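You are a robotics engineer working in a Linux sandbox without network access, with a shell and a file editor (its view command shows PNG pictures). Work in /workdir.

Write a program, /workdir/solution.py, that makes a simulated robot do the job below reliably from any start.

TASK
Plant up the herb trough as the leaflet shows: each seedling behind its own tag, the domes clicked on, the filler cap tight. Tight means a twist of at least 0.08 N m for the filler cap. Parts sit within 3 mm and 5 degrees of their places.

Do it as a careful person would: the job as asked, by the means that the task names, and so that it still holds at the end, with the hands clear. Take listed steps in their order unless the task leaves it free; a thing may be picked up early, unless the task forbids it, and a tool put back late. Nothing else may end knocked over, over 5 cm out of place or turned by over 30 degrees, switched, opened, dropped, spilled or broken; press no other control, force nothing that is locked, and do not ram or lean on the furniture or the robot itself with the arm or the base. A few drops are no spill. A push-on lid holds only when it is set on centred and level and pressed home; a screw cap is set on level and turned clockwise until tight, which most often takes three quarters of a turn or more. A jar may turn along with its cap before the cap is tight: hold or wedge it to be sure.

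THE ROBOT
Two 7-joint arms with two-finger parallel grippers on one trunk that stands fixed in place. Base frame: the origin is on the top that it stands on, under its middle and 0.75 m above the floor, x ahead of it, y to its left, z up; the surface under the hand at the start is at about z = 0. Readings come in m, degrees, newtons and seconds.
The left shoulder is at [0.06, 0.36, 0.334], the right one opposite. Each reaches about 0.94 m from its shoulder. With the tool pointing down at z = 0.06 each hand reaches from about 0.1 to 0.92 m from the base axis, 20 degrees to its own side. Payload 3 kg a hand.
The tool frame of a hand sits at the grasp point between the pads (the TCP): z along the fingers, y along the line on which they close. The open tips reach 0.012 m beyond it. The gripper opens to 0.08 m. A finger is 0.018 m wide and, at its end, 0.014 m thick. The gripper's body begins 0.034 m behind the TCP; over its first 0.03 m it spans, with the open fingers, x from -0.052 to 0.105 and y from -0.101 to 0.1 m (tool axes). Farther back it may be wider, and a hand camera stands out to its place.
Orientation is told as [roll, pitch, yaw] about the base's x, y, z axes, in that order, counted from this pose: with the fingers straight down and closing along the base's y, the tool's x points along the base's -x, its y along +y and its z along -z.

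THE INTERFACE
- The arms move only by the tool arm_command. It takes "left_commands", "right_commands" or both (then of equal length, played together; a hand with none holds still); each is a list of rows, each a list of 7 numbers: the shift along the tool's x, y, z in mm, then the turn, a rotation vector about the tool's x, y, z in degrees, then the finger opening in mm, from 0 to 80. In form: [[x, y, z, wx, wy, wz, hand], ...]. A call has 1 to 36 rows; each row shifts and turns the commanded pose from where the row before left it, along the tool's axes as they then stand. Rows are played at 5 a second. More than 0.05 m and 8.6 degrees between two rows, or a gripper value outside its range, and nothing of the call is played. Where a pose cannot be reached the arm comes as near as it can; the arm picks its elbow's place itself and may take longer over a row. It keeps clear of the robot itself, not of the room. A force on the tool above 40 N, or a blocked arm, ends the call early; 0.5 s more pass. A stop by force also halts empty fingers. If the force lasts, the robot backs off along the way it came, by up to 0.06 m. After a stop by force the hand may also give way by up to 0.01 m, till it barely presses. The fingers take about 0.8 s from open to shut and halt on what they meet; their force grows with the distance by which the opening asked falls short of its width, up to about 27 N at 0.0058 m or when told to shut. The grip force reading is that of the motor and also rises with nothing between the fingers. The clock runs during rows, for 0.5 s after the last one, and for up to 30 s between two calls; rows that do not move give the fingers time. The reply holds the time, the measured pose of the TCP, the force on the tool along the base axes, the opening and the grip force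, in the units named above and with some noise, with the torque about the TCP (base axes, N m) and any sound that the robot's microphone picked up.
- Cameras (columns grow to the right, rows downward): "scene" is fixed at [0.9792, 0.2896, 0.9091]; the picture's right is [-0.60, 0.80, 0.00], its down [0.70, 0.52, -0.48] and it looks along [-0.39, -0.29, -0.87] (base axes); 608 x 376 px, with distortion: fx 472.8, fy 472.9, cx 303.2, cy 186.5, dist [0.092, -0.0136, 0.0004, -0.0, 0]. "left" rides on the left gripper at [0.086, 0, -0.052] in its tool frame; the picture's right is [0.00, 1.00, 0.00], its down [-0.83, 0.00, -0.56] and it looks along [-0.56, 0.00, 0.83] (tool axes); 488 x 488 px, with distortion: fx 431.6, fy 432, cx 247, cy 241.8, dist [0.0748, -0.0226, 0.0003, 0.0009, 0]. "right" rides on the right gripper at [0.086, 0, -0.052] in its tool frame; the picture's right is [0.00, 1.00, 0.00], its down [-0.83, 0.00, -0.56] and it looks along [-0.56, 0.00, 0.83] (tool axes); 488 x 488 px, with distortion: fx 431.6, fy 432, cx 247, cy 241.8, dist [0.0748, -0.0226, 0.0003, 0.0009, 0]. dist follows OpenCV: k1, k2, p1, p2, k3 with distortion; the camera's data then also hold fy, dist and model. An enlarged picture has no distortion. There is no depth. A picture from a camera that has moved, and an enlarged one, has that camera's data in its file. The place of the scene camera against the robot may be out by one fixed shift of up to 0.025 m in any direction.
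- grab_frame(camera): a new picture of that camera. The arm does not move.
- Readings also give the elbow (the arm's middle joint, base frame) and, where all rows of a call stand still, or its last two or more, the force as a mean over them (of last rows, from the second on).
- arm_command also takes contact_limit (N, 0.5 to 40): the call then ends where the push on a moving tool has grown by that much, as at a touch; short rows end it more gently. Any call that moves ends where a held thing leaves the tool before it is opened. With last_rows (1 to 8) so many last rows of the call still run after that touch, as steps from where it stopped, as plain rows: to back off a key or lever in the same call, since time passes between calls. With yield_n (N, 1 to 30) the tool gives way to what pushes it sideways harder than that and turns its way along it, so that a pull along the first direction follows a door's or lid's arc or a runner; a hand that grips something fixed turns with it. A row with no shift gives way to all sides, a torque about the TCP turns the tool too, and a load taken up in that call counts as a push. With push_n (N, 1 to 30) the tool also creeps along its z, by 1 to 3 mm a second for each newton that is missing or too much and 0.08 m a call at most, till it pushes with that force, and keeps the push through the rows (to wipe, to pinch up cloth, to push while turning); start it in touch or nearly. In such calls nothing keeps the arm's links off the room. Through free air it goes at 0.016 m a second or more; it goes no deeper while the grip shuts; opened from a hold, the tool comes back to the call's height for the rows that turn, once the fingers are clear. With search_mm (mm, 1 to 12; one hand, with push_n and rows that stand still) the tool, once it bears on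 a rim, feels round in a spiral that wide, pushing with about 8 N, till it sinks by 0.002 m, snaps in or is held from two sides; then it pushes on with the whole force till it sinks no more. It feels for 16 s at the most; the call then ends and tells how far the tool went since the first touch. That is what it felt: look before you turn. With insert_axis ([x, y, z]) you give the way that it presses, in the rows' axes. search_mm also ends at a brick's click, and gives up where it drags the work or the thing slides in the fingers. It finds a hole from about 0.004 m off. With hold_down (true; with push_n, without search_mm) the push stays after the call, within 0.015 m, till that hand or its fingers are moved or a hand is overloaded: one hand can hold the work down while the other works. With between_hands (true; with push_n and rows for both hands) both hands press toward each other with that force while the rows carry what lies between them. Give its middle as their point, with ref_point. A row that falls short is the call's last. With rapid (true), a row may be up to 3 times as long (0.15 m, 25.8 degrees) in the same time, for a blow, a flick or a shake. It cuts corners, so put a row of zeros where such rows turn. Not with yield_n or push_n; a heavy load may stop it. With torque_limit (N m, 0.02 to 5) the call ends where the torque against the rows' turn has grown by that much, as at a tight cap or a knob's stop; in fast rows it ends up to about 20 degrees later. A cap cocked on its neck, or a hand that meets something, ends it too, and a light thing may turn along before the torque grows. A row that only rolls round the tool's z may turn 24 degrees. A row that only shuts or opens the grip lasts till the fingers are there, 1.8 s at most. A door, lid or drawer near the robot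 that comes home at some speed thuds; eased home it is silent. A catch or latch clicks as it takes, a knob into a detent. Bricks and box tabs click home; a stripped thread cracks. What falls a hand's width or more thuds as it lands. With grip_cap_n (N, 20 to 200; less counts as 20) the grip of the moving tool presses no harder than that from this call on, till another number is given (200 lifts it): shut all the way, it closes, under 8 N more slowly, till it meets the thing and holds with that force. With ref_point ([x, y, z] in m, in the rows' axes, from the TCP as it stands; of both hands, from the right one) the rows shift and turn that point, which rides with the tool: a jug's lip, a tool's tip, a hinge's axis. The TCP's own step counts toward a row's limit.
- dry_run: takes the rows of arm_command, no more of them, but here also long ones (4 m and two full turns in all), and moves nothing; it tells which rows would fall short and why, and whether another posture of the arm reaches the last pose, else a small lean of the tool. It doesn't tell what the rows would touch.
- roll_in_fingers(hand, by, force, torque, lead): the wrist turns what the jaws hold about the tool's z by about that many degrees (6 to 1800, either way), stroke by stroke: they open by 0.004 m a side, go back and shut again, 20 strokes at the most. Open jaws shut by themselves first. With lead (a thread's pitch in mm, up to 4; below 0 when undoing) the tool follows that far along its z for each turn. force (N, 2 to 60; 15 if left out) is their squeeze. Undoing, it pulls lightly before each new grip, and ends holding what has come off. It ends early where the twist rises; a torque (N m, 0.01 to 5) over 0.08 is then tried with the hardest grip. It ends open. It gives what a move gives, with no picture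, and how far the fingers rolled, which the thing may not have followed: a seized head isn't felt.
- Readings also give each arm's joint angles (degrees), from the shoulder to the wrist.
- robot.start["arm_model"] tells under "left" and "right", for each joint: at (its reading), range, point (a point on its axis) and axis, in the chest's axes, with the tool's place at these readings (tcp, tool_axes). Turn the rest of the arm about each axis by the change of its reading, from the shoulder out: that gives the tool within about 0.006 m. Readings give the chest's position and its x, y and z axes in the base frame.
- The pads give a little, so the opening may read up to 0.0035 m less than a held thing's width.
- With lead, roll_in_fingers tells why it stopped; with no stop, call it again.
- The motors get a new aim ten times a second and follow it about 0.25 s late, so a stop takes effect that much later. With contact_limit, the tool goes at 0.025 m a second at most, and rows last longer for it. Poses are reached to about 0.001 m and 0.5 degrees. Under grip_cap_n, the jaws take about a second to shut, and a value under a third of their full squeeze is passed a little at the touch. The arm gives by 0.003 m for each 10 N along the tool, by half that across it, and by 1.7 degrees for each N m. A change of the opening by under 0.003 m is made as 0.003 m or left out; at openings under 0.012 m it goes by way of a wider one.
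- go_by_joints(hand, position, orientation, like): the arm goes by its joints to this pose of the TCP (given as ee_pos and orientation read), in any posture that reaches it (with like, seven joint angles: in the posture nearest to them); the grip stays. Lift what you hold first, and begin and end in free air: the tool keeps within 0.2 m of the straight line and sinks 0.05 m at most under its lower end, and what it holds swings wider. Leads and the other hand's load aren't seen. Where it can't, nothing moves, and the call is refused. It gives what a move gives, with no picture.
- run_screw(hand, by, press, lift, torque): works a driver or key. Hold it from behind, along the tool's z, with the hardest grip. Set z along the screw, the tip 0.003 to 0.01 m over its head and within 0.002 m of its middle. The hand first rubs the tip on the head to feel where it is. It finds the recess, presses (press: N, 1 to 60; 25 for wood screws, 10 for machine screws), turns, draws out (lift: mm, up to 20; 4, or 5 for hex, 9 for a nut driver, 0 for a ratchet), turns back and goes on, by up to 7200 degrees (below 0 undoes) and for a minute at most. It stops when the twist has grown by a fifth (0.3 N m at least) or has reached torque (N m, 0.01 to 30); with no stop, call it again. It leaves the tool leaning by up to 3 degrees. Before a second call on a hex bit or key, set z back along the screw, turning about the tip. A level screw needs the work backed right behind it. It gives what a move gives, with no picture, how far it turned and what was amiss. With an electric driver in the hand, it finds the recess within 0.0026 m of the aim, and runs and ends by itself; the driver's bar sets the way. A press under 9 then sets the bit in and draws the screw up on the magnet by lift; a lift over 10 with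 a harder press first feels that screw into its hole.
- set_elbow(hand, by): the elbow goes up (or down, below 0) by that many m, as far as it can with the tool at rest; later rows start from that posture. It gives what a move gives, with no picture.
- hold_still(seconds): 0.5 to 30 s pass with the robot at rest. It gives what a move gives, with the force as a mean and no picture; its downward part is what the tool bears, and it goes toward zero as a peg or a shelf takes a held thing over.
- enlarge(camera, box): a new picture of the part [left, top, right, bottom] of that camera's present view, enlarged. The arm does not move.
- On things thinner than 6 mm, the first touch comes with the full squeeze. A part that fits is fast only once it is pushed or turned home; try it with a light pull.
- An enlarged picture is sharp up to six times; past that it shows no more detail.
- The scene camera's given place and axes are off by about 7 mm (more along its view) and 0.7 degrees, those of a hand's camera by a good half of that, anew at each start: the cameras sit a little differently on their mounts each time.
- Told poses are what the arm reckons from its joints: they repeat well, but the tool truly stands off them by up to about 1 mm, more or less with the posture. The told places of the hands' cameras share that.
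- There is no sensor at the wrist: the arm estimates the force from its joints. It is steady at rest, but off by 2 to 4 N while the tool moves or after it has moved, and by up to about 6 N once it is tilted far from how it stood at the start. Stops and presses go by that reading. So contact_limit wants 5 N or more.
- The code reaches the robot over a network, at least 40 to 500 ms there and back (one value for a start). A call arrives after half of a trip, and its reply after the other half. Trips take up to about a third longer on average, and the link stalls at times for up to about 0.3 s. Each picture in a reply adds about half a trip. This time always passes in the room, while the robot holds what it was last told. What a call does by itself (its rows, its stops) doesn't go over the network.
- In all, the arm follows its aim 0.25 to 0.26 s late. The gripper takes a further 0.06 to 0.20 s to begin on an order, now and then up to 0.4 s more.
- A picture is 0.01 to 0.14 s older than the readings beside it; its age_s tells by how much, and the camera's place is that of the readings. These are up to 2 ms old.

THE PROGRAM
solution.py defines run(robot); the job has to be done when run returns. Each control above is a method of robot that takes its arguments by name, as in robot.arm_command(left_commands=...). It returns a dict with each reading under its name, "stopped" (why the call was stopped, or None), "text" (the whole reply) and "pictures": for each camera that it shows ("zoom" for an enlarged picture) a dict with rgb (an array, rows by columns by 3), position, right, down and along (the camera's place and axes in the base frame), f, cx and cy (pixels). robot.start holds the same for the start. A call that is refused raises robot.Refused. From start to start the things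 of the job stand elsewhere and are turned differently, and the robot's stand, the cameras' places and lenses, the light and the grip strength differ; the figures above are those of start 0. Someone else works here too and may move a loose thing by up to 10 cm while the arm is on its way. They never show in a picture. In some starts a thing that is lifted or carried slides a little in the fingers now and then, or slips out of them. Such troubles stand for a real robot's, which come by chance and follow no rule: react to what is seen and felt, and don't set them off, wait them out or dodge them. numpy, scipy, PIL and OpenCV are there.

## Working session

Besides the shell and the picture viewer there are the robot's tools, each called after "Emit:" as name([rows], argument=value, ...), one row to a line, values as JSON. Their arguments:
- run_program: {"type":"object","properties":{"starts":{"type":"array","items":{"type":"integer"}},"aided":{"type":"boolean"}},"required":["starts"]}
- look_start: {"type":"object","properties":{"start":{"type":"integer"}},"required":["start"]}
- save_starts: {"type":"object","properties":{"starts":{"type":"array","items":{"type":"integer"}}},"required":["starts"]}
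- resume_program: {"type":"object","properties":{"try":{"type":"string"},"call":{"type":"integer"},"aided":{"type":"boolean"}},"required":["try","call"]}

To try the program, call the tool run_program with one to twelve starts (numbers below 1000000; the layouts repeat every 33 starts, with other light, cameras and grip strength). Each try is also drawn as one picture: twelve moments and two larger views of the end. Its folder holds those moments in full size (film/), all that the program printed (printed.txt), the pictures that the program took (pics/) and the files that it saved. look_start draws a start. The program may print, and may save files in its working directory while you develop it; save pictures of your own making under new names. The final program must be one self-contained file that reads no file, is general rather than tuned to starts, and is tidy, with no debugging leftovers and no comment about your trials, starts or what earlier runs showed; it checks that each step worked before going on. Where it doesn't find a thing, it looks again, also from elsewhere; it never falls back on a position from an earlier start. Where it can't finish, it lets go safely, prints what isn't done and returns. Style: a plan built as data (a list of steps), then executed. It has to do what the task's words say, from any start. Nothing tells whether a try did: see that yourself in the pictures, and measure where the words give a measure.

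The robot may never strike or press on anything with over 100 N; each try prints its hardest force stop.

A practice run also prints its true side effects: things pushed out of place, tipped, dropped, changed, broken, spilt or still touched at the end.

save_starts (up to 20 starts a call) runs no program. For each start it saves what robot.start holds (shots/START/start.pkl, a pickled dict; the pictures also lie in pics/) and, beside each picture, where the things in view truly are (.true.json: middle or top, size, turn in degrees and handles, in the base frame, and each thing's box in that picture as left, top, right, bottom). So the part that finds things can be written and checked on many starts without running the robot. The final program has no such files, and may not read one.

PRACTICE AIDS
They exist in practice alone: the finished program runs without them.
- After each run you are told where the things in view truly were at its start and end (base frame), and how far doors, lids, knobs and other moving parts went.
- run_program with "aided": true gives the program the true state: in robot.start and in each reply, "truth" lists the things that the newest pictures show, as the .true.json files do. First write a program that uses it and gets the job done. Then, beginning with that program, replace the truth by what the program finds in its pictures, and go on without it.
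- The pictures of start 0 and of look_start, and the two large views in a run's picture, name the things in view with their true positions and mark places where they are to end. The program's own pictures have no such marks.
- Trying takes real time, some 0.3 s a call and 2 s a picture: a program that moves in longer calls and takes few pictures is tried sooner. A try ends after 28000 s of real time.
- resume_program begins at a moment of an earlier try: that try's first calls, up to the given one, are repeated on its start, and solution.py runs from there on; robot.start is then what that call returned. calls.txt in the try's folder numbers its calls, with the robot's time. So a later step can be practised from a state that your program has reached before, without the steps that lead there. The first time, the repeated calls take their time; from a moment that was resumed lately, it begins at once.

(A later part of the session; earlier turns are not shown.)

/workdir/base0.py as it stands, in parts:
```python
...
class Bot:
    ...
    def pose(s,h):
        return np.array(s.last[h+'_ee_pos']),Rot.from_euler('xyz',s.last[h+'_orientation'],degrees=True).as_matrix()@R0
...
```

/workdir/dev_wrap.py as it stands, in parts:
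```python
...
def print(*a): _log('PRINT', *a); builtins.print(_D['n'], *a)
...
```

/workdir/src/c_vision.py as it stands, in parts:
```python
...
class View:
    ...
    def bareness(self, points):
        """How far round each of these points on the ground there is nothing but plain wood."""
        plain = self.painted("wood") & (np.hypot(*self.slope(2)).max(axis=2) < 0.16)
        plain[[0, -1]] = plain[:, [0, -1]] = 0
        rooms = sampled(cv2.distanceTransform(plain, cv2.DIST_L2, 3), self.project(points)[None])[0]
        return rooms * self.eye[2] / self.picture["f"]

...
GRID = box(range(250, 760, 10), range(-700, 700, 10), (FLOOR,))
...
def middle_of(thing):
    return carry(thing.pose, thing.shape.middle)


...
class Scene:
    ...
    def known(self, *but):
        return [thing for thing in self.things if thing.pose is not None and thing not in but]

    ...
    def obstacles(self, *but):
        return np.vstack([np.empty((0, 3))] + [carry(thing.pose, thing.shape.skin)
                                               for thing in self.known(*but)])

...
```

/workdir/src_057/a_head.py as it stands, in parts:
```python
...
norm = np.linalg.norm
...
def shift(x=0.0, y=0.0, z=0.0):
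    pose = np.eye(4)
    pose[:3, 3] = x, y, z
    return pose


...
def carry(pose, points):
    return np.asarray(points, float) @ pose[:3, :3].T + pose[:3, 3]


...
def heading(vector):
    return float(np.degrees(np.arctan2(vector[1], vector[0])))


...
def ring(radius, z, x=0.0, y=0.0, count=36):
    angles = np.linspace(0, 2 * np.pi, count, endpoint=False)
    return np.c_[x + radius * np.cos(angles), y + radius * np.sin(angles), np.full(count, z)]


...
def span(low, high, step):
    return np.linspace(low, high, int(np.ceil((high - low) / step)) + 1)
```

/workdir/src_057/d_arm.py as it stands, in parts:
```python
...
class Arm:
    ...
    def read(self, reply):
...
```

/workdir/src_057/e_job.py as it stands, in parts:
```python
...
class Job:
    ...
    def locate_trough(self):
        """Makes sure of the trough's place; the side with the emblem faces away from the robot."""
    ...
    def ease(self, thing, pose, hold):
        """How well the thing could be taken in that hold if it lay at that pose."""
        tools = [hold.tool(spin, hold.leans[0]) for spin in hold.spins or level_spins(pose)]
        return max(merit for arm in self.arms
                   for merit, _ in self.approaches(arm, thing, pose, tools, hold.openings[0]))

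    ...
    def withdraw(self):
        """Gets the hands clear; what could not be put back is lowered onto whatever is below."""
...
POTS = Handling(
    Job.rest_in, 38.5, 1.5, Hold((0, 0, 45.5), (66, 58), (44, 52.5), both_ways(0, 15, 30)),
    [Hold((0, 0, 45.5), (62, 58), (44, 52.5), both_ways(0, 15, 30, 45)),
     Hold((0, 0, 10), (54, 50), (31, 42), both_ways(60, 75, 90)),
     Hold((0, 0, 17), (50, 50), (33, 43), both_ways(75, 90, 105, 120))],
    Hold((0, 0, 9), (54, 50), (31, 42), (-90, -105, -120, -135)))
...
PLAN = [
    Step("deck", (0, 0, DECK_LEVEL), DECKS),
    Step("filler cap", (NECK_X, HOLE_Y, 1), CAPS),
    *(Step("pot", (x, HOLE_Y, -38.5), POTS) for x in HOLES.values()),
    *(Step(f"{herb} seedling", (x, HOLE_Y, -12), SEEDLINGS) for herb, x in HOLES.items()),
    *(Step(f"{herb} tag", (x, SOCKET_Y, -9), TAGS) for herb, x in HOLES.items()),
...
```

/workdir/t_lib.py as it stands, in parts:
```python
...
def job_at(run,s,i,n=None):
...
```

View /workdir/v/a.png

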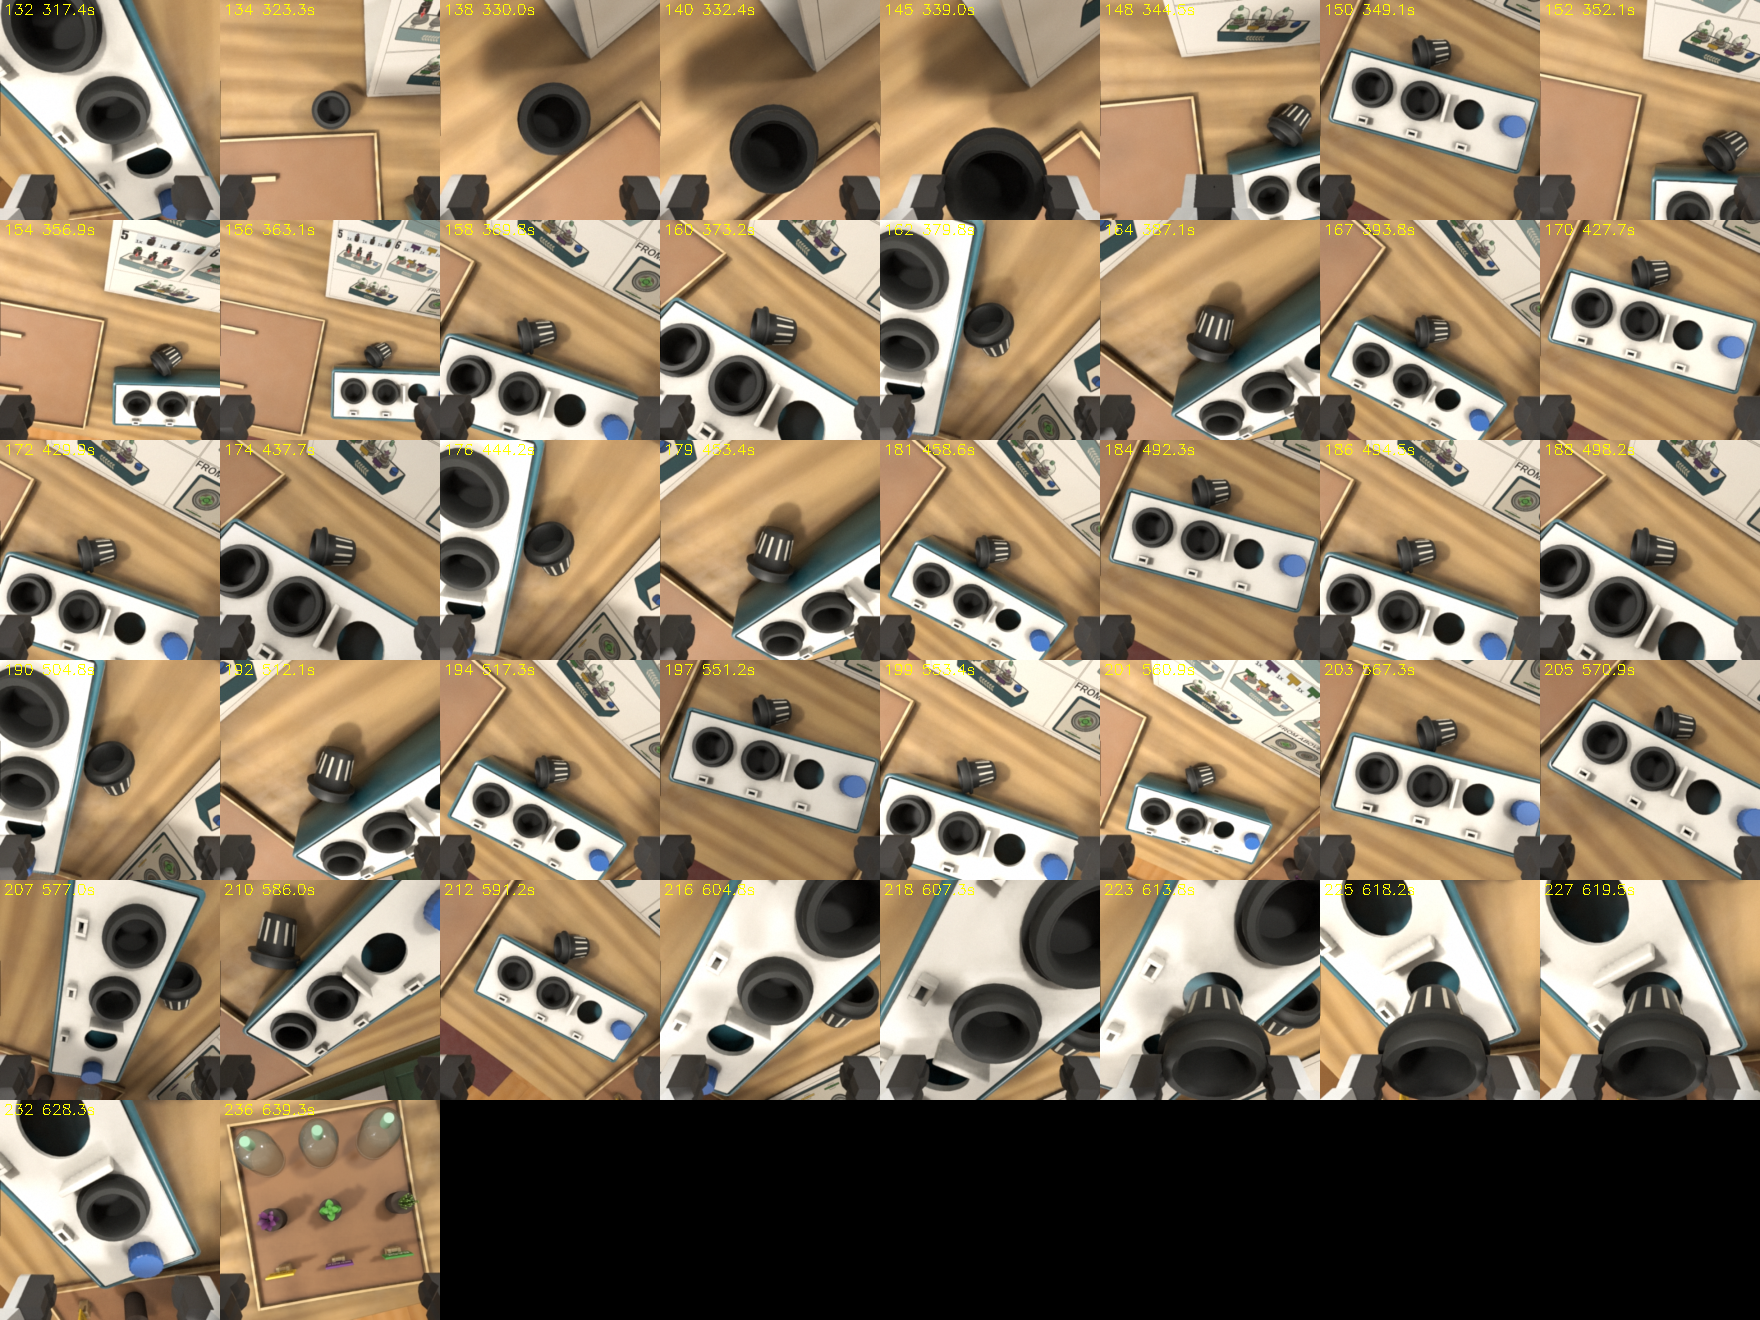

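```bash
cd /workdir && cat res.sh build.sh; cat dev_wrap.py; ls; sed -n 60,100p t_lib.py; cat t_plan.py | head -80; cat cfg.py ed.py
```

```text
#!/bin/sh
# res.sh run start step [stop] [extra.py]: dev build that resumes at that step
cd /workdir; d=$(ls -d runs/$(printf %03d $1)_start$2)
./build.sh dev $5
python - <<PY
import base64
b=open('$d/state$3.pkl','rb').read()
open('solution.py','a').write(f"import base64\n_D['blob']=base64.b64decode({base64.b64encode(b)!r})\n_D['stop']=${4:-99}\n")
PY
echo $d; grep "^STEP $3 " $d/log.txt
#!/bin/sh
# ./build.sh [dev]
cd /workdir
cat src/a_head.py src/b_shapes.py src/c_vision.py src/d_arm.py src/e_job.py > solution.py
[ "$1" = dev ] && cat dev_wrap.py $2 >> solution.py
python -m py_compile solution.py && wc -l solution.py


# ---- development wrapper
import pickle, time, traceback, builtins
np.set_printoptions(precision=1, suppress=True, linewidth=200)
_f = open('log.txt', 'w'); _D = dict(n=0, quiet=0, truth={}, t0=time.time(), t=0); _P = open('log.pkl', 'wb')
def _log(*a): _f.write(' '.join(map(str, a)) + '\n'); _f.flush()
def print(*a): _log('PRINT', *a); builtins.print(_D['n'], *a)
def _ps(p): return f'{p[:3,3]} y{yaw_of(p):.1f} l{lean_and_yaw(p)[0][:2]}'
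class _Robot:
    def __init__(s, r): s.r = r; s.start = r.start; s.Refused = r.Refused
    def __getattr__(s, name):
        def call(**k):
            _D['n'] += 1
            try: r = getattr(s.r, name)(**k)
            except Exception as e: _log('   ', _D['n'], name, 'REFUSED', e); raise
            side = k.get('hand') or k.get('camera') or ('left' if 'left_commands' in k else 'right')
            if name == 'dry_run': _log('   ', _D['n'], 'dry', r['text']); return r
            _D['t'] = r.get('time', _D['t'])
            if r.get('pictures'): _D['truth'] = r.get('truth') or []; _D['pic'] = _D['n']
            if name == 'arm_command' or name not in ('grab_frame', 'enlarge'):
                ex = [l for l in r['text'].split('\n') if not l.startswith(('left_', 'right_', 'time', 'chest')) and l.strip() and 'truth' not in l and 'joints allow' not in l]
                _log('   ', _D['n'], name[:4], side[0], len(k.get(side + '_commands', '')), {a: b for a, b in k.items() if 'commands' not in a} or '', np.array(r[side + '_ee_pos']) * 1000, np.array(r[side + '_orientation']), 'F', np.array(r[side + '_contact_force']), 'w%.1f g%.1f j%.0f' % (r[side + '_grip_width'] * 1000, r[side + '_grip_force'], r[side + '_joint angles'][2]), ' | '.join(ex)[:300], *([r[side + '_elbow'], r[side + '_joint angles']] if 'forearm' in r['text'] or 'blocked' in r['text'] else []))
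            return r
        return call
_look = Arm.look
def _look2(arm, *a, **k):
    v = _look(arm, *a, **k); v.n = _D['n']
    pic = dict(v.picture); pic['rgb'] = cv2.imencode('.png', pic['rgb'])[1]
    pickle.dump(dict(what='pic', n=v.n, side=arm.side, pic=pic, pose=arm.pose, width=arm.width, trim=arm.trim, truth=_D['truth'], things=[(t.kind.name, _sn(t.shape), t.pose, t.state) for t in _D['job'].scene.things]), _P); _P.flush()
    if arm.load: _log('  held', v.n, _tr(arm.load.shape, arm.load.pose))
    return v
Arm.look = _look2
def _sn(shape):
    for k in KINDS.values():
        if shape is k.shape: return k.name
        if shape is k.standing: return k.name + '+'
    return 'rack' if shape is RACK else 'pinched' if shape is PINCHED else 'knob'
def _tr(shape, pose):
    shape = {PINCHED: SEEDLING, KNOB: DOME}.get(shape, shape)
    word = _sn(shape).strip('+').split()[-1].replace('pot', 'wick')
    c = carry(pose, KINDS[_sn(shape).strip('+')].shape.middle) if _sn(shape) not in ('?', 'rack') else pose[:3, 3]
    q = [t for t in _D['truth'] if word in t['name'] and 'leaflet' not in t['name']]
    if not q: return ''
    t = min(q, key=lambda t: norm(c - np.array(t['centre']) * 1000))
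    return f"ERR {c - np.array(t['centre']) * 1000} ty{t['yaw']:.0f} tt{t['tilt']}"
_fit = fit
def fit(view, shape, guess, prior, others=(), reach=0.0, more_views=()):
    s = _fit(view, shape, guess, prior, others, reach, more_views)
    if not _D['quiet']:
        _log('  fit', getattr(view, 'n', 0), _sn(shape), '%.2f %.2f n%d' % (s.score, s.outline.seen, len(s.outline.points)), _ps(s.pose), 'd', (s.pose - guess)[:3, 3], _tr(shape, s.pose))
        pickle.dump(dict(what='fit', n=getattr(view, 'n', 0), shape=_sn(shape), guess=guess, prior=prior, reach=reach, others=[(_sn(o.shape), o.pose) for o in others], pose=s.pose, score=s.score, ctx=_D.get('ctx')), _P)
    return s
def _wrap(cls, name, quiet=False, after=None):
    f = getattr(cls, name)
    def g(self, *a, **k):
        _log('>', name, *[x.part + str(x.seat) if isinstance(x, Step) else x.kind.name if isinstance(x, Thing) else x.side if isinstance(x, Arm) else f'{x.arm.side} {x.thing.kind.name} at{x.hold.at[2]} lean{180 - tilt_of(x.grasp):.0f}' for x in a if isinstance(x, (Step, Thing, Arm, Grip))], 't%.0f r%.0f' % (_D['t'], time.time() - _D['t0']))
        _D['quiet'] += quiet; old = _D.get('ctx'); _D['ctx'] = name
        try: r = f(self, *a, **k)
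        finally: _D['quiet'] -= quiet; _D['ctx'] = old
        if after: after(self, r)
        return r
    setattr(cls, name, g)
def _scene(sc, r):
    last = _D.setdefault('last', {})
    for t in sc.things:
        o = last.get(t)
        if (o is None) != (t.pose is None) or (o is not None and t.state == 'loose' and norm(o - t.pose) > 12): _log('  scene', t.kind.name, None if t.pose is None else _ps(t.pose))
        last[t] = t.pose
    if sc.missing(): _log('  missing', [t.kind.name for t in sc.missing()])
_wrap(Scene, 'take_in', True, _scene)
_wrap(Job, 'calibrate', after=lambda j, r: _log('  trims', [None if a.trim is None else (a.trim[:3, 3], turn_of(a.trim).round(2).tolist()) for a in j.arms]))
for _n in ('fit_part', 'choose', 'pick', 'make_room', 'put_back', 'hand_over', 'set_down', 'set_in', 'check_seated', 'recover', 'sight_load', 'inspect', 'coax'):
    if hasattr(Job, _n): _wrap(Job, _n)
_init = Job.__init__
def _init2(self, r): _D['job'] = self; _init(self, r)
Job.__init__ = _init2
_play = Arm.play
def _play2(arm, poses, **k):
    _play(arm, poses, **k)
    if 0: _log('  off', (arm.pose - poses[-1])[:3, 3], turn_of(arm.pose @ inv(poses[-1])))
Arm.play = _play2
import io
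def _statics():
    d = {'k' + n: k for n, k in KINDS.items()}
    d.update({'s' + n: k.shape for n, k in KINDS.items()}); d.update({'t' + n: k.standing for n, k in KINDS.items() if k.standing}); d['rack'] = RACK
    return d
class _Pk(pickle.Pickler):
    def persistent_id(s, o):
        if isinstance(o, (Kind, Shape)): return next(n for n, v in _statics().items() if v is o)
class _Up(pickle.Unpickler):
    def persistent_load(s, n): return _statics()[n]
_carry_out = Job.carry_out
def _save(job, step, name=None):
    i = [k for k, s in enumerate(PLAN) if s is step][0]
    st = dict(job.robot.start); st['pictures'] = {k: {a: b for a, b in p.items() if a != 'rgb'} for k, p in st['pictures'].items()}
    with open(f'state{name or i}.pkl', 'wb') as f:
        _Pk(f).dump(dict(i=i, n=_D['n'], drops=dict(_D.get('drops', {})), start=st, things=[vars(t) for t in job.scene.things], scene={k: list(v.values()) if k == 'sites' else v for k, v in vars(job.scene).items() if k not in ('things', 'trough', 'deck', 'leaflet')}, arms={s: {k: v for k, v in vars(a).items() if k not in ('robot', 'hold')} for s, a in enumerate(job.arms)}))
    return i
_fit_part = Job.fit_part
def _fit_part2(job, step): _save(job, step, f"c{_D['n']}"); _log('SAVE', f"c{_D['n']}"); return _fit_part(job, step)
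Job.fit_part = _fit_part2
def _carry2(job, step):
    i = _save(job, step)
    _log('STEP', i, step.part, 'call', _D['n'], 't%.0f r%.0f' % (_D['t'], time.time() - _D['t0']))
    if i > _D.get('stop', 99): raise SystemError('dev stop')
    return _carry_out(job, step)
Job.carry_out = _carry2
_run = run
def _resume(robot, blob):
    s = _Up(io.BytesIO(blob)).load(); robot.start = s['start']; _D['n'] = s['n']; _D['drops'] = s.get('drops', {}) if 'redrop' not in _D else _D['redrop']
    job = Job(robot)
    while len(job.scene.things) < len(s['things']): job.scene.things.append(Thing(None, None))
    for t, v in zip(job.scene.things, s['things']): vars(t).update(v)
    vars(job.scene).update(s['scene']); job.scene.sites = dict(zip(job.scene.things, job.scene.sites))
    for k, v in s['arms'].items(): vars(job.arms[k]).update(v)
    if 'bareness' not in s['scene']: job.scene.take_in(*[job.view_from_above(shift(*p), 500) for p in LOOKOUTS[0][2]])
    if 'hook' in _D: return _D['hook'](job)
    print([st.part for st in itertools.dropwhile(job.carry_out, PLAN[s['i']:])]); job.withdraw()
def run(robot):
    try: _resume(_Robot(robot), _D['blob']) if 'blob' in _D else _run(_Robot(robot))
    except Exception: _log(traceback.format_exc()); builtins.print('CRASH', traceback.format_exc().splitlines()[-1][:150])
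__pycache__
base0.py
build.sh
cfg.py
data
dev_collect.py
dev_wrap.py
e1.py
ed.py
fm.py
l2.sh
l3.py
l4.py
lg.sh
m1.py
m2.py
m3.py
meas.py
ml.py
mont.py
mv.py
pics
pv.py
res.sh
runs
shots
show.py
solution.py
src
src_022
src_025
src_032
src_033
src_037
src_041pre
src_052
src_056
src_057
start0
t1.py
t10.py
t11.py
t12.py
t13.py
t14.py
t15.py
t16.py
t17.py
t18.py
t2.py
t3.py
t4.py
t5.py
t6.py
t7.py
t8.py
t9.py
t_b.py
t_bones.py
t_c.py
t_cap.py
t_e.py
t_e2.py
t_f.py
t_face.py
t_face2.py
t_g.py
t_h.py
t_i.py
t_in.py
t_k.py
t_lib.py
t_ls.py
t_m.py
t_p.py
t_plan.py
t_sl.py
t_sv.py
t_sw.py
t_t.py
t_uj.py
t_why.py
t_x.py
tab.py
tune.py
v
x_b.py
x_cfg.py
x_drop.py
x_e.py
x_grip.py
x_post.py
x_press.py
    p=dict(e['pic']);p['rgb']=cv2.imdecode(p['rgb'],1)
    return View(p,np.eye(4) if e['trim'] is None else e['trim'],fingers(e['pose'],e['width'],7 if e['trim'] is None else .7))
def OT(f): return [Thing(None,SH(n),p) for n,p in f['others']]
def refit(pics,f): return fit(V(pics[f['n']]),SH(f['shape']),f['guess'],f['prior'],OT(f),f['reach'])
def climb(mk,par,cases,steps=(.4,.2,.2,.1)):
    def val(p):
        sh=mk(**p);tot=0
        for v,g,pr,o in cases:
            s=fit(v,sh,g,pr,o);m=s.outline.misses(s.pose)
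            tot+=np.mean(np.clip(s.outline.contrast/.3,0,1)*np.exp(-(m/(.3+s.outline.doubts/2))**2))
        return tot/len(cases)
    best=val(par);print(best)
    for st in steps:
        for k in par:
            for d in(st,-st):
                moved=False
                while True:
                    q={**par,k:round(par[k]+d,2)};b=val(q)
                    if b<=best+5e-4: break
                    par,best,moved=q,b,True
                if moved: break
        print(round(best,3),par)
    return mk(**par)
exec(open('src/d_arm.py').read()+open('src/e_job.py').read())
def held_test(run,s,quiet=False):
    pics,fits=R(run,s);seen=set();out=[];arm=None
    for f in fits:
        if f['ctx']=='sight_load' and f['n'] not in seen:
            seen.add(f['n']);e=pics[f['n']];nm=[t for t in e['things'] if t[3]=='held'][0][0]
            if arm is None or arm.load is None or arm.load.kind.name!=nm or f['n']-last>6 or e['side']!=pics[last]['side']: arm=types.SimpleNamespace(grasp=inv(e['pose'])@f['guess'],load=Thing(KINDS[nm],KINDS[nm].shape))
            arm.pose=e['pose'];arm.width=e['width'];last=f['n'];v=V(e);arm.load.pose=arm.pose@arm.grasp
            try: Job.sight_load(types.SimpleNamespace(scene=Scene()),arm,v)
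            except Trouble as t: out.append((f['n'],nm,None,0,None));continue
            c=carry(arm.load.pose,arm.load.shape.middle);q=[t for t in e['truth'] if kind_of(t['name'])==nm]
            err=min([c-np.array(t['centre'])*1000 for t in q],key=norm) if q else np.zeros(3)
            sg=fit(v,PINCHED if arm.load.shape is SEEDLING else arm.load.shape,arm.load.pose,leeway(.01,.01))
            out.append((f['n'],nm,err,sg.score,sg))
    return out
import io
def _statics():
    d = {'k' + n: k for n, k in KINDS.items()}
"""planner regression on all layouts, from saved surveys"""
from t_lib import *
import re,sys
from multiprocessing import Pool
by={}
for f in sorted(glob.glob('runs/0[2-9]*/state0.pkl')):
    run,s=map(int,re.match(r'runs/(\d+)_start(\d+)',f).groups());by.setdefault(s%33,[]).append((run,s))
def one(k):
    for run,s in by[k][::-1]:
        try: job=job_at(run,s,0);break
        except Exception as e: err=e
    else: return f'{k} none {err}'
    sc=job.scene;out=[]
    if sc.missing(): return f'{k} missing'
    if not sc.sites: sc.sites={t:t.pose[:2,3] for t in sc.known()};sc.bare[:]=True
    for a in job.arms: a.trim=np.eye(4);a.hold=None;a.load=None
    sc.trough.pose=shift(*sc.trough.pose[:2,3])@turn(z=yaw_of(sc.trough.pose)%180);t0=time.time()
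    for st in PLAN:
        th=min([t for t in sc.things if t.kind.name==st.part and t.state=='loose'],key=job.bother)
        try:
            g,tg=job.choose(th,st.handling.fitting,[job.seat(st)]);w=''
        except OutOfReach:
            g=None;w='!!!';tg=job.seat(st)
            if tilt_of(th.pose)>45:
                with suppress(OutOfReach): g,_=job.choose(th,st.handling.passing);w='P'
            if g is None:
                for targets,hold in itertools.product(job.better_rests(th,st.handling),st.handling.shifting):
                    with suppress(OutOfReach): g,_=job.choose(th,hold,targets);w='S';break
        if g:
            tool=th.pose@inv(g.grasp);er=g.arm.elbow_room(tool,sc.obstacles());l=round(180-tilt_of(g.grasp))
            w+=g.arm.side[0]+(f'{l}' if l else '')+(f'({er:.0f})' if er<120 else '')+(f's{g.arm.strain(tool):.1f}' if g.arm.strain(tool)>.9 else '')
        out.append(w);sc.vacate(th);th.pose,th.state=tg,'seated'
        if th is sc.deck: sc.move_deck(job.seat(st))
    return f'{k} {run}/{s} {time.time()-t0:.0f}s '+' '.join(out)
cv2.setNumThreads(1)
with Pool(2) as p:
    for r in p.imap(one,[int(a) for a in sys.argv[1:]] or sorted(by)): print(r,flush=True)
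"""cfg.py "{start: dict(only=,drops=,share=)}" -> x_cfg.py"""
import sys,pickle
c=eval(sys.argv[1]);by={str(list(pickle.load(open(f'shots/{s}/start.pkl','rb'))['right_ee_pos'])):v for s,v in c.items()}
assert len(by)==len(c)
open('x_cfg.py','w').write(open('x_drop.py').read()+f"_D['by']={by!r}\n")
A,B,C,D,E=('/workdir/src/'+n for n in ('a_head.py','b_shapes.py','c_vision.py','d_arm.py','e_job.py'))
def sub(path, old, new, count=1):
    s=open(path).read()
    assert old in s, (path, old[:60])
    open(path,'w').write(s.replace(old,new,count))
def cut(path, a, b, new):
    s=open(path).read(); i=s.index(a); j=s.index(b,i) if b else len(s)
    open(path,'w').write(s[:i]+new+s[j:])
```

```bash
cd /workdir && sed -n 100,200p t_lib.py; cat x_drop.py; cat t_why.py; cat t_t.py; cat l3.py; cat > x_stop.py <<'E'
_D['stop']=4
E
./build.sh dev x_stop.py
```

```text
    d = {'k' + n: k for n, k in KINDS.items()}
    d.update({'s' + n: k.shape for n, k in KINDS.items()}); d.update({'t' + n: k.standing for n, k in KINDS.items() if k.standing}); d['rack'] = RACK
    return d
class _Up(pickle.Unpickler):
    def persistent_load(s, n): return _statics()[n]
def job_at(run,s,i,n=None):
    st=_Up(open(f'runs/{int(run):03d}_start{s}/state{i}.pkl','rb')).load()
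    robot=types.SimpleNamespace(start=st['start'],Refused=KeyboardInterrupt,dry_run=lambda **k:{'text':''})
    job=Job(robot);job.call_on=lambda a:a
    while len(job.scene.things)<len(st['things']): job.scene.things.append(Thing(None,None))
    for t,v in zip(job.scene.things,st['things']): vars(t).update(v)
    vars(job.scene).update(st['scene']); job.scene.sites = dict(zip(job.scene.things, job.scene.sites))
    for k,v in st['arms'].items(): vars(job.arms[{'left':0,'right':1}.get(k,k)]).update(v)
    if n:
        e=R(run,s)[0];e=e[min(k for k in e if k>=n)]
        for t,v in zip(job.scene.things,e['things']): t.shape,t.pose,t.state=SH(v[1]),v[2],v[3]
    return job

# forced drops: _D['drops'] = {step index: tip angle}, _D['only'] = steps to run; _D['by'] = {start key: settings}
_set_in = Job.set_in
def _set_in2(job, arm, step, spin, bias):
    i = [k for k, s in enumerate(PLAN) if s is step][0]
    rng = np.random.default_rng([i, _D.get('seed', 0), int(1e4 * job.robot.start['left_ee_pos'][0])])
    if i not in _D['drops'] or rng.random() > _D.get('p', 1): return _set_in(job, arm, step, spin, bias)
    tip = _D['drops'].pop(i); share = rng.uniform(*_D.get('share', (0.05, 0.85)))
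    def move(*goals):
        del arm.move
        route = arm.route(goals, 30.0, ease=True); k = int(share * len(route)); lo = max(0, k - 22)
        if lo: arm.play(route[:lo])
        route = (route[lo:] + route[-1:] * 8)[:36]; c = arm.commands(arm.pose, route)
        for row in list(c.values())[0][k - lo:k - lo + 4]: row[6] = min(80.0, float(arm.width) + tip)
        print(f'DEV DROP {i} {share:.2f}')
        arm.read(arm.robot.arm_command(**c))
        if arm.stopped: raise Trouble(arm.stopped)
        if tip < 15: raise Trouble('dropped')
        arm.move(goals[-1])
    arm.move = move
    return _set_in(job, arm, step, spin, bias)
Job.set_in = _set_in2
_co = Job.carry_out
def _co2(job, step):
    i = [k for k, s in enumerate(PLAN) if s is step][0]
    if 'by' in _D:
        cfg = _D.pop('by')[str(list(job.robot.start['right_ee_pos']))]
        if 'blob' in _D: cfg.pop('drops')
        _D.update(cfg)
    if 'only' in _D and i not in _D['only']: return True
    return _co(job, step) or (i > 4 or i == 1) and (print('FAILED', i) or True)
Job.carry_out = _co2
ATTEMPTS = 5
_choose = Job.choose
def _choose2(job, thing, hold, targets=()):
    if _D.get('refuse', {}).get(thing.kind.name):
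        _D['refuse'][thing.kind.name] -= 1; raise OutOfReach('dev')
    return _choose(job, thing, hold, targets)
Job.choose = _choose2
from t_lib import *
import sys
def why(job,thing,hold,pose=None,op=0,top=6):
    pose=thing.pose if pose is None else pose;rows=[]
    for arm,lean in itertools.product(job.arms,hold.leans):
        for spin in hold.spins or level_spins(pose):
            tool=pose@hold.tool(spin,lean);tilt=tilt_of(tool@DOWN)
            if tilt>80: continue
            rooms=[(min(clearance(p,hand_boxes(hold.openings[op]),carry(o.pose,o.shape.skin)) for p in (tool, tool @ shift(z=-25), tool @ shift(z=-55), shift(z=40) @ tool)),o.kind.name) for o in job.scene.known(thing)]
            r=min(rooms);er=arm.elbow_room(tool,job.scene.obstacles(thing))
            rows.append((min(r[0],(er-76)/3,(1.3-arm.strain(tool))*30),f"   {arm.side} at{hold.at[2]} lean{lean} strain{arm.strain(tool):.2f} tilt{tilt:.0f} low{carry(tool, BODY_CORNERS)[:, 2].min():.0f} room{r[0]:.1f} {r[1]} er{er:.0f}"))
    for _,t in sorted(rows,reverse=True)[:top]: print(t)
if __name__=='__main__':
    run,s,c,nm=sys.argv[1:5];job=job_at(run,s,c)
    thing=max([t for t in job.scene.known() if t.kind.name==nm and t.state=='loose'],key=lambda t:tilt_of(t.pose));h=[p for p in PLAN if p.part==nm][0].handling
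    print(middle_of(thing),tilt_of(thing.pose),job.scene.leaflet.pose[:3,3],[p[:2,3].round().tolist() for p in job.scene.free_spots(thing)])
    for hold in [h.passing]+list(h.shifting): why(job,thing,hold,top=3)
"""t_t.py run start word a b : true places over time"""
from t_lib import *
import sys
run,s,w,a,b=sys.argv[1:6];pics,_=R(run,s);seen=[]
for n,e in pics.items():
    for t in e['truth']:
        c=np.array(t['centre'])*1000
        if w in t['name'] and all(norm(c-o)>3 for o in seen):
            seen.append(c)
            if int(a)<=n<=int(b): print(n,t['name'],c.round(),t['tilt'],round(t['yaw']))
"""l3.py run start:a-b ... compact log"""
import re,sys
for a in sys.argv[2:]:
    s,r=a.split(':');lo,hi=map(int,r.split('-'));n=0;out=[];best={}
    for l in open(f'runs/{int(sys.argv[1]):03d}_start{s}/log.txt'):
        m=re.match(r'    (\d+) |  (?:fit|held) (\d+)',l)
        if m: n=int(m[1] or m[2])
        if not lo<=n<=hi or l.startswith(('  held','> take','> sight','> choose','> fit_p')) or 'every row' in l: continue
        l=re.sub(r' +',' ',l.strip()).replace('[ ','[').replace(' ]',']')
        l=re.sub(r'stopped in row (\d+) \(\w+ hand\): the force on the tool changed by as much as was asked',r'TOUCH\1',l)
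        l=re.sub(r'; the commanded pose.*|stops so far: \d+| g[\d.]+| ty-?\d+| n\d+| t\d+ r\d+|\(.*, .*\)','',l).replace("{'contact_limit': ",'{').replace('arm_ ','').replace('. ',' ').replace('.]',']')
        if l.startswith('fit'):
            m=re.match(r'fit (\d+ \D+) ([\d.]+)',l);k=m[1]
            if k in best:
                if float(m[2])>=best[k][0]: out[best[k][1]]=l;best[k][0]=float(m[2])
                continue
            best[k]=[float(m[2]),len(out)]
        out.append(l)
    print('==',a);print('\n'.join(x[:170] for x in out))
2047 solution.py
```

Emit:
run_program(starts=[414533], aided=true)

```text
start 414533: the program ran to its end; ended at 395 s after 167 calls; force stops 0; side effects: none; picture: runs/060_start414533/film.png
truly, at the start (base frame, m): herb trough middle [0.542, -0.095, 0.031], turned 104.0 degrees; pot deck middle [0.585, -0.526, 0.024], turned 9.0 degrees; wick pot middle [0.685, -0.226, 0.027], turned -44.0 degrees; basil seedling middle [0.553, 0.246, 0.036], turned 86.0 degrees; basil tag middle [0.638, 0.325, 0.025], turned 86.0 degrees; wick pot middle [0.569, -0.377, 0.032], turned 94.0 degrees; chive seedling middle [0.565, 0.348, 0.038], turned -177.0 degrees; chive tag middle [0.627, 0.156, 0.025], turned 86.0 degrees; wick pot middle [0.383, -0.36, 0.027], turned 100.0 degrees; red kale seedling middle [0.547, 0.161, 0.035], turned 86.0 degrees; red kale tag middle [0.632, 0.241, 0.025], turned 86.0 degrees; filler cap middle [0.564, -0.308, 0.013], turned 94.0 degrees; clear dome middle [0.452, 0.167, 0.047], turned 86.0 degrees; clear dome middle [0.458, 0.252, 0.047], turned 86.0 degrees; clear dome middle [0.463, 0.336, 0.047], turned 86.0 degrees; folded shorts middle [0.525, 0.617, 0.024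], turned 92.0 degrees
truly, at the end (base frame, m): herb trough middle [0.542, -0.095, 0.031], turned 104.0 degrees; pot deck middle [0.543, -0.095, 0.067], turned 104.0 degrees; wick pot middle [0.556, -0.185, 0.048], turned -2.0 degrees; basil seedling middle [0.553, 0.246, 0.036], turned 86.0 degrees; basil tag middle [0.638, 0.325, 0.025], turned 86.0 degrees; wick pot middle [0.539, -0.117, 0.048], turned 119.0 degrees; chive seedling middle [0.565, 0.348, 0.038], turned -177.0 degrees; chive tag middle [0.627, 0.156, 0.025], turned 86.0 degrees; wick pot middle [0.523, -0.048, 0.048], turned -152.0 degrees; red kale seedling middle [0.547, 0.161, 0.035], turned 86.0 degrees; red kale tag middle [0.632, 0.241, 0.025], turned 86.0 degrees; filler cap middle [0.509, 0.008, 0.069], turned -44.0 degrees; clear dome middle [0.458, 0.252, 0.047], turned 86.0 degrees; clear dome middle [0.463, 0.336, 0.047], turned 86.0 degrees; herb trough leaflet middle [0.252, -0.097, 0.133], turned 93.0 degrees; parts tray middle [0.543, 0.246, 0.012], turned 86.0 degrees
84 filler cap: the trough is not where it was
CRASH SystemError: dev stop
```

```bash
cd /workdir && cat > x_h.py <<'E'
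def _hook(job):
    _D['n'] = 148
    r = job.robot.hold_still(seconds=0.5)
    for a in job.arms: a.read(r)
    job.locate_trough()
    print([st.part for st in itertools.dropwhile(job.carry_out, PLAN[4:5])]); job.withdraw()
_D['hook'] = _hook
E
./res.sh 60 414533 4 4 x_h.py
```

```text
2053 solution.py
runs/060_start414533
STEP 4 pot call 144 t354 r366
```

Emit:
resume_program(try="059_start414533", call=148, aided=true)

```text
start 414533: the program ran to its end; ended at 900 s after 137 calls; force stops 0; side effects: none; picture: runs/061_start414533/film.png
truly, at the start (base frame, m): herb trough middle [0.542, -0.095, 0.031], turned 104.0 degrees; pot deck middle [0.585, -0.526, 0.024], turned 9.0 degrees; wick pot middle [0.685, -0.226, 0.027], turned -44.0 degrees; basil seedling middle [0.553, 0.246, 0.036], turned 86.0 degrees; basil tag middle [0.638, 0.325, 0.025], turned 86.0 degrees; wick pot middle [0.569, -0.377, 0.032], turned 94.0 degrees; chive seedling middle [0.565, 0.348, 0.038], turned -177.0 degrees; chive tag middle [0.627, 0.156, 0.025], turned 86.0 degrees; wick pot middle [0.383, -0.36, 0.027], turned 100.0 degrees; red kale seedling middle [0.547, 0.161, 0.035], turned 86.0 degrees; red kale tag middle [0.632, 0.241, 0.025], turned 86.0 degrees; filler cap middle [0.564, -0.308, 0.013], turned 94.0 degrees; clear dome middle [0.452, 0.167, 0.047], turned 86.0 degrees; clear dome middle [0.458, 0.252, 0.047], turned 86.0 degrees; clear dome middle [0.463, 0.336, 0.047], turned 86.0 degrees; folded shorts middle [0.525, 0.617, 0.024], turned 92.0 degrees
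truly, at the end (base frame, m): herb trough middle [0.542, -0.095, 0.031], turned 103.0 degrees; pot deck middle [0.542, -0.094, 0.067], turned 104.0 degrees; wick pot middle [0.555, -0.184, 0.048], turned 0.0 degrees; basil seedling middle [0.553, 0.246, 0.036], turned 86.0 degrees; basil tag middle [0.638, 0.325, 0.025], turned 86.0 degrees; wick pot middle [0.539, -0.116, 0.048], turned 118.0 degrees; chive seedling middle [0.565, 0.348, 0.038], turned -177.0 degrees; chive tag middle [0.627, 0.156, 0.025], turned 86.0 degrees; wick pot middle [0.463, -0.14, 0.023], turned -138.0 degrees; red kale seedling middle [0.547, 0.161, 0.035], turned 86.0 degrees; red kale tag middle [0.632, 0.241, 0.025], turned 86.0 degrees; filler cap middle [0.509, 0.009, 0.069], turned -69.0 degrees; clear dome middle [0.452, 0.167, 0.047], turned 86.0 degrees; clear dome middle [0.458, 0.252, 0.047], turned 86.0 degrees; clear dome middle [0.463, 0.336, 0.047], turned 86.0 degrees; folded shorts middle [0.525, 0.617, 0.024], turned 92.0 degrees
182 pot: the pot is out of reach
199 pot: the pot is out of reach
213 pot: the pot is out of reach
231 pot: the pot is out of reach
245 pot: the pot is out of reach
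263 pot: the pot is out of reach
281 pot: the pot is out of reach
282 ['pot']
```

```bash
cd /workdir && python l3.py 61 414533:148-200 | grep -v '^[0-9]' | head -50; ls runs/061_start414533/; python t_why.py 61 414533 c185 pot
```

```text
== 414533:148-200
fit 151 deck 1.00 0.75 [543 -93.8 61.8] y103.5 l[-0 0.1] d [-0.4 0.4 -0.1] ERR [1 0.2 1.8] tt0
STEP 4 pot call 151
SAVE c151
scene trough [542.9 -93.8 1.8] y103.5 l[-0 0.1]
scene deck [543 -93.8 61.8] y103.5 l[-0 0.1]
scene leaflet [245 -95.5 -0] y93.4 l[0.5 0]
scene filler cap [509.9 9.4 62.7] y103.6 l[-0.2 -0]
scene pot [539.1 -115.4 23.3] y103.5 l[-0 0]
scene pot [555.7 -183.9 23.3] y103.3 l[-0.1 -0]
scene dome [456.4 337.7 2.7] y-3.1 l[0.2 0.8]
scene dome [451.3 249.7 3.2] y5.0 l[-0.6 0.9]
scene dome [446.8 170.5 3.1] y-3.2 l[0.3 0.7]
scene basil seedling [548 248.8 11] y-1.1 l[-0.5 -0.2]
scene chive seedling [560.6 348.5 10.5] y-3.2 l[-0.3 0.2]
scene red kale seedling [543.8 164.1 7.4] y-20.0 l[-0.4 0]
scene basil tag [635.3 326.8 6] y86.9 l[-0.1 0.6]
scene chive tag [625.7 159.6 6] y86.6 l[-0.4 0.5]
scene red kale tag [629.7 245.5 6] y86.6 l[-0.3 1.2]
missing ['pot']
missing ['pot']
missing ['pot']
> inspect pot
scene pot [447.2 -120 14.4] y29.4 l[54.7 47.3]
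> inspect pot
fit 175 pot 0.67 0.92 [446.4 -121.5 15.7] y51.8 l[53.4 49.6] d [0.2 0.2 0.2] ERR [0.6 -0 0.5] tt73
> make_room pot
PRINT pot: the pot is out of reach
> recover
fit 185 deck 1.00 0.74 [543.1 -93.6 61.6] y103.5 l[-0 0.1] d [0.1 0.2 -0.1] ERR [1.1 0.4 1.6] tt0
SAVE c185
scene pot None
missing ['pot']
missing ['pot']
scene pot [446.4 -121.1 13.9] y39.8 l[54.6 49]
> inspect pot
fit 193 pot 0.65 0.93 [446.3 -121.7 15.5] y-108.4 l[52.5 50.1] d [1.5 0.1 -0.6] ERR [0.8 0 0.5] tt73
> make_room pot
PRINT pot: the pot is out of reach
> recover
calls.txt
film
film.png
log.pkl
log.txt
pics
printed.txt
solution.py
state4.pkl
statec151.pkl
statec185.pkl
statec202.pkl
statec216.pkl
statec234.pkl
statec248.pkl
statec266.pkl
[ 463.6  -140.01   23.51] 72.85174269604353 [244.99 -95.48  -0.02] [[580.0, -500.0], [540.0, -460.0], [580.0, -420.0], [630.0, -390.0], [480.0, -400.0], [540.0, -380.0], [590.0, -350.0], [650.0, -330.0], [470.0, -340.0], [660.0, 50.0], [420.0, -210.0], [670.0, -40.0], [400.0, -80.0], [390.0, 70.0], [390.0, -10.0], [680.0, -140.0], [380.0, -340.0], [680.0, -200.0], [630.0, 0.0]]
   left at9 lean-90 strain0.11 tilt20 low26 room-2.3 deck er65
   right at9 lean-90 strain0.66 tilt17 low31 room-11.2 trough er70
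   left at9 lean-90 strain0.11 tilt17 low31 room-11.2 trough er88
   right at45.5 lean-45 strain0.55 tilt29 low35 room-9.8 trough er153
   left at45.5 lean-45 strain0.81 tilt29 low35 room-9.8 trough er110
   right at45.5 lean-45 strain0.49 tilt33 low17 room-10.1 trough er137
   left at10 lean75 strain0.69 tilt21 low18 room-0.9 pot er71
   left at10 lean-75 strain0.14 tilt21 low18 room2.0 trough er71
   right at10 lean-60 strain0.56 tilt24 low14 room-2.8 trough er82
   left at17 lean75 strain0.69 tilt21 low20 room-0.8 trough er75
   left at17 lean-75 strain0.14 tilt21 low20 room-0.8 trough er75
   left at17 lean90 strain0.74 tilt20 low32 room-3.3 deck er69
```

```bash
cd /workdir && cat > t_w2.py <<'E'
from t_why import *
job=job_at(61,414533,'c185');sc=job.scene
thing=[t for t in sc.known() if t.kind.name=='pot' and t.state=='loose'][0]
print(thing.pose[:3,2])
for way in ring(1,0,count=24):
    row=[]
    for d in (25,50,90,140,200):
        w=d*way
        steps = np.outer(span(15, norm(w), 8), w / norm(w))
        ground = sc.bareness[cdist(middle_of(thing) + steps, GRID).argmin(axis=1)]
        points = carry(thing.pose, thing.shape.skin)
        gap=KDTree(sc.obstacles(thing)).query(points + steps[::2, None])[0].min()
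        row.append(f'{ground.min():3.0f} {ground[-1]:3.0f} {gap:4.1f} {job.ease(thing,shift(*w)@thing.pose,POTS.passing):5.1f}')
    print(round(heading(way)),' | '.join(row))
E
python t_w2.py
```

```text
[ 0.65 -0.7   0.29]
0   1   1  0.8  -inf |   0   0  0.5  -inf |   0   0  0.2  -inf |   0   0  0.2  -inf |   0  32  0.2  -inf
15   0   0  0.5  -inf |   0   0  0.3  -inf |   0   0  0.3  -inf |   0   0  0.1  -inf |   0  50  0.3  -inf
30   0   0  0.6  -inf |   0   0  0.4  -inf |   0   0  0.3  -inf |   0   0  0.0  -inf |   0  42  0.2  -inf
45   9   9  0.8  -inf |   0   0  0.4  -inf |   0   0  0.3  -inf |   0   0  0.1  -inf |   0  22  0.3  -inf
60   9   9  0.5  -inf |   3   3  0.4  -inf |   0   0  0.4  -inf |   0   0  0.3  -inf |   0   0  0.3  -inf
75  19  19  0.8  -inf |   4   4  0.6  -inf |   0   0  0.0  -inf |   0   0  0.3  -inf |   0   7  0.3  -inf
90  30  30  0.3  -inf |  18  18  0.8  -inf |   3   3  0.4  -inf |   0   0  0.2  -inf |   0  22  0.2   6.0
105  30  30  1.9  -inf |  28  28  1.6  -inf |  17  24  1.7  -inf |  17  25  1.9  -inf |  17  35  1.9  -inf
120  31  41  5.6  -inf |  31  42  5.6  -inf |  31  49  5.6  -inf |  31  50  5.6  -inf |  19  19  5.6  -inf
135  41  41  8.6  -inf |  41  49  8.6  -inf |  41  59  8.6  -inf |  18  18  4.5  -inf |   0   2  0.8  -inf
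150  42  53 11.8  -inf |  42  65 11.8  -inf |  42  45 11.8  -inf |   1   1  0.7  -inf |   0   2  0.5  -inf
165  42  53 14.0  -inf |  42  66 14.0  -inf |  28  28 10.7  -inf |   1   1  0.7  -inf |   0   0  0.4  -inf
180  42  53 15.6  -inf |  42  58 15.6  -inf |  17  17  6.2  -inf |   0   0  0.5  -inf |   0   0  0.6  -inf
-165  42  55 15.8  -inf |  42  67 15.8  -inf |  26  26  8.4  -inf |   0   0  0.8  -inf |   0   1  0.2  -inf
-150  44  55 15.2  -inf |  44  66 15.2  -inf |  35  35 15.2  -inf |   0   0  0.4  -inf |   0   0  0.5  -inf
-135  44  46 13.8  -inf |  44  65 13.8  -inf |  44  44 13.8  -inf |   1   1  1.4  -inf |   1   1  0.4  -inf
-120  33  46 11.1  -inf |  33  60 11.1  -inf |  33  57 11.1  -inf |  28  28 11.1  -inf |   5   5  1.0  -inf
-105  33  35  8.1  -inf |  33  51  8.1  -inf |  33  45  8.1  -inf |   0   0  8.1  -inf |   0   9  8.1  -inf
-90  35  37  4.8  -inf |  35  40  4.8  -inf |  35  44  4.8  -inf |   1   1  4.8  -inf |   1  36  4.8  -inf
-75  23  24  1.0  -inf |  21  21  0.4  -inf |  18  28  0.6  -inf |   0   0  0.5  -inf |   0  43  0.4  -inf
-60  13  13  0.5  -inf |   8   8  0.4  -inf |   3   5  0.3  -inf |   1  12  0.2  -inf |   0  26  0.4   2.9
-45  12  13  0.6  -inf |   0   0  0.6  -inf |   0   0  0.3  -inf |   0  10  0.2  -inf |   0   3  0.3  -inf
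-30   2   2  0.3  -inf |   0   0  0.5  -inf |   0   0  0.1  -inf |   0   0  0.1  -inf |   0  23  0.2  -inf
-15   2   2  0.6  -inf |   0   0  0.5  -inf |   0   0  0.2  -inf |   0   0  0.1  -inf |   0  21  0.1  -inf
```

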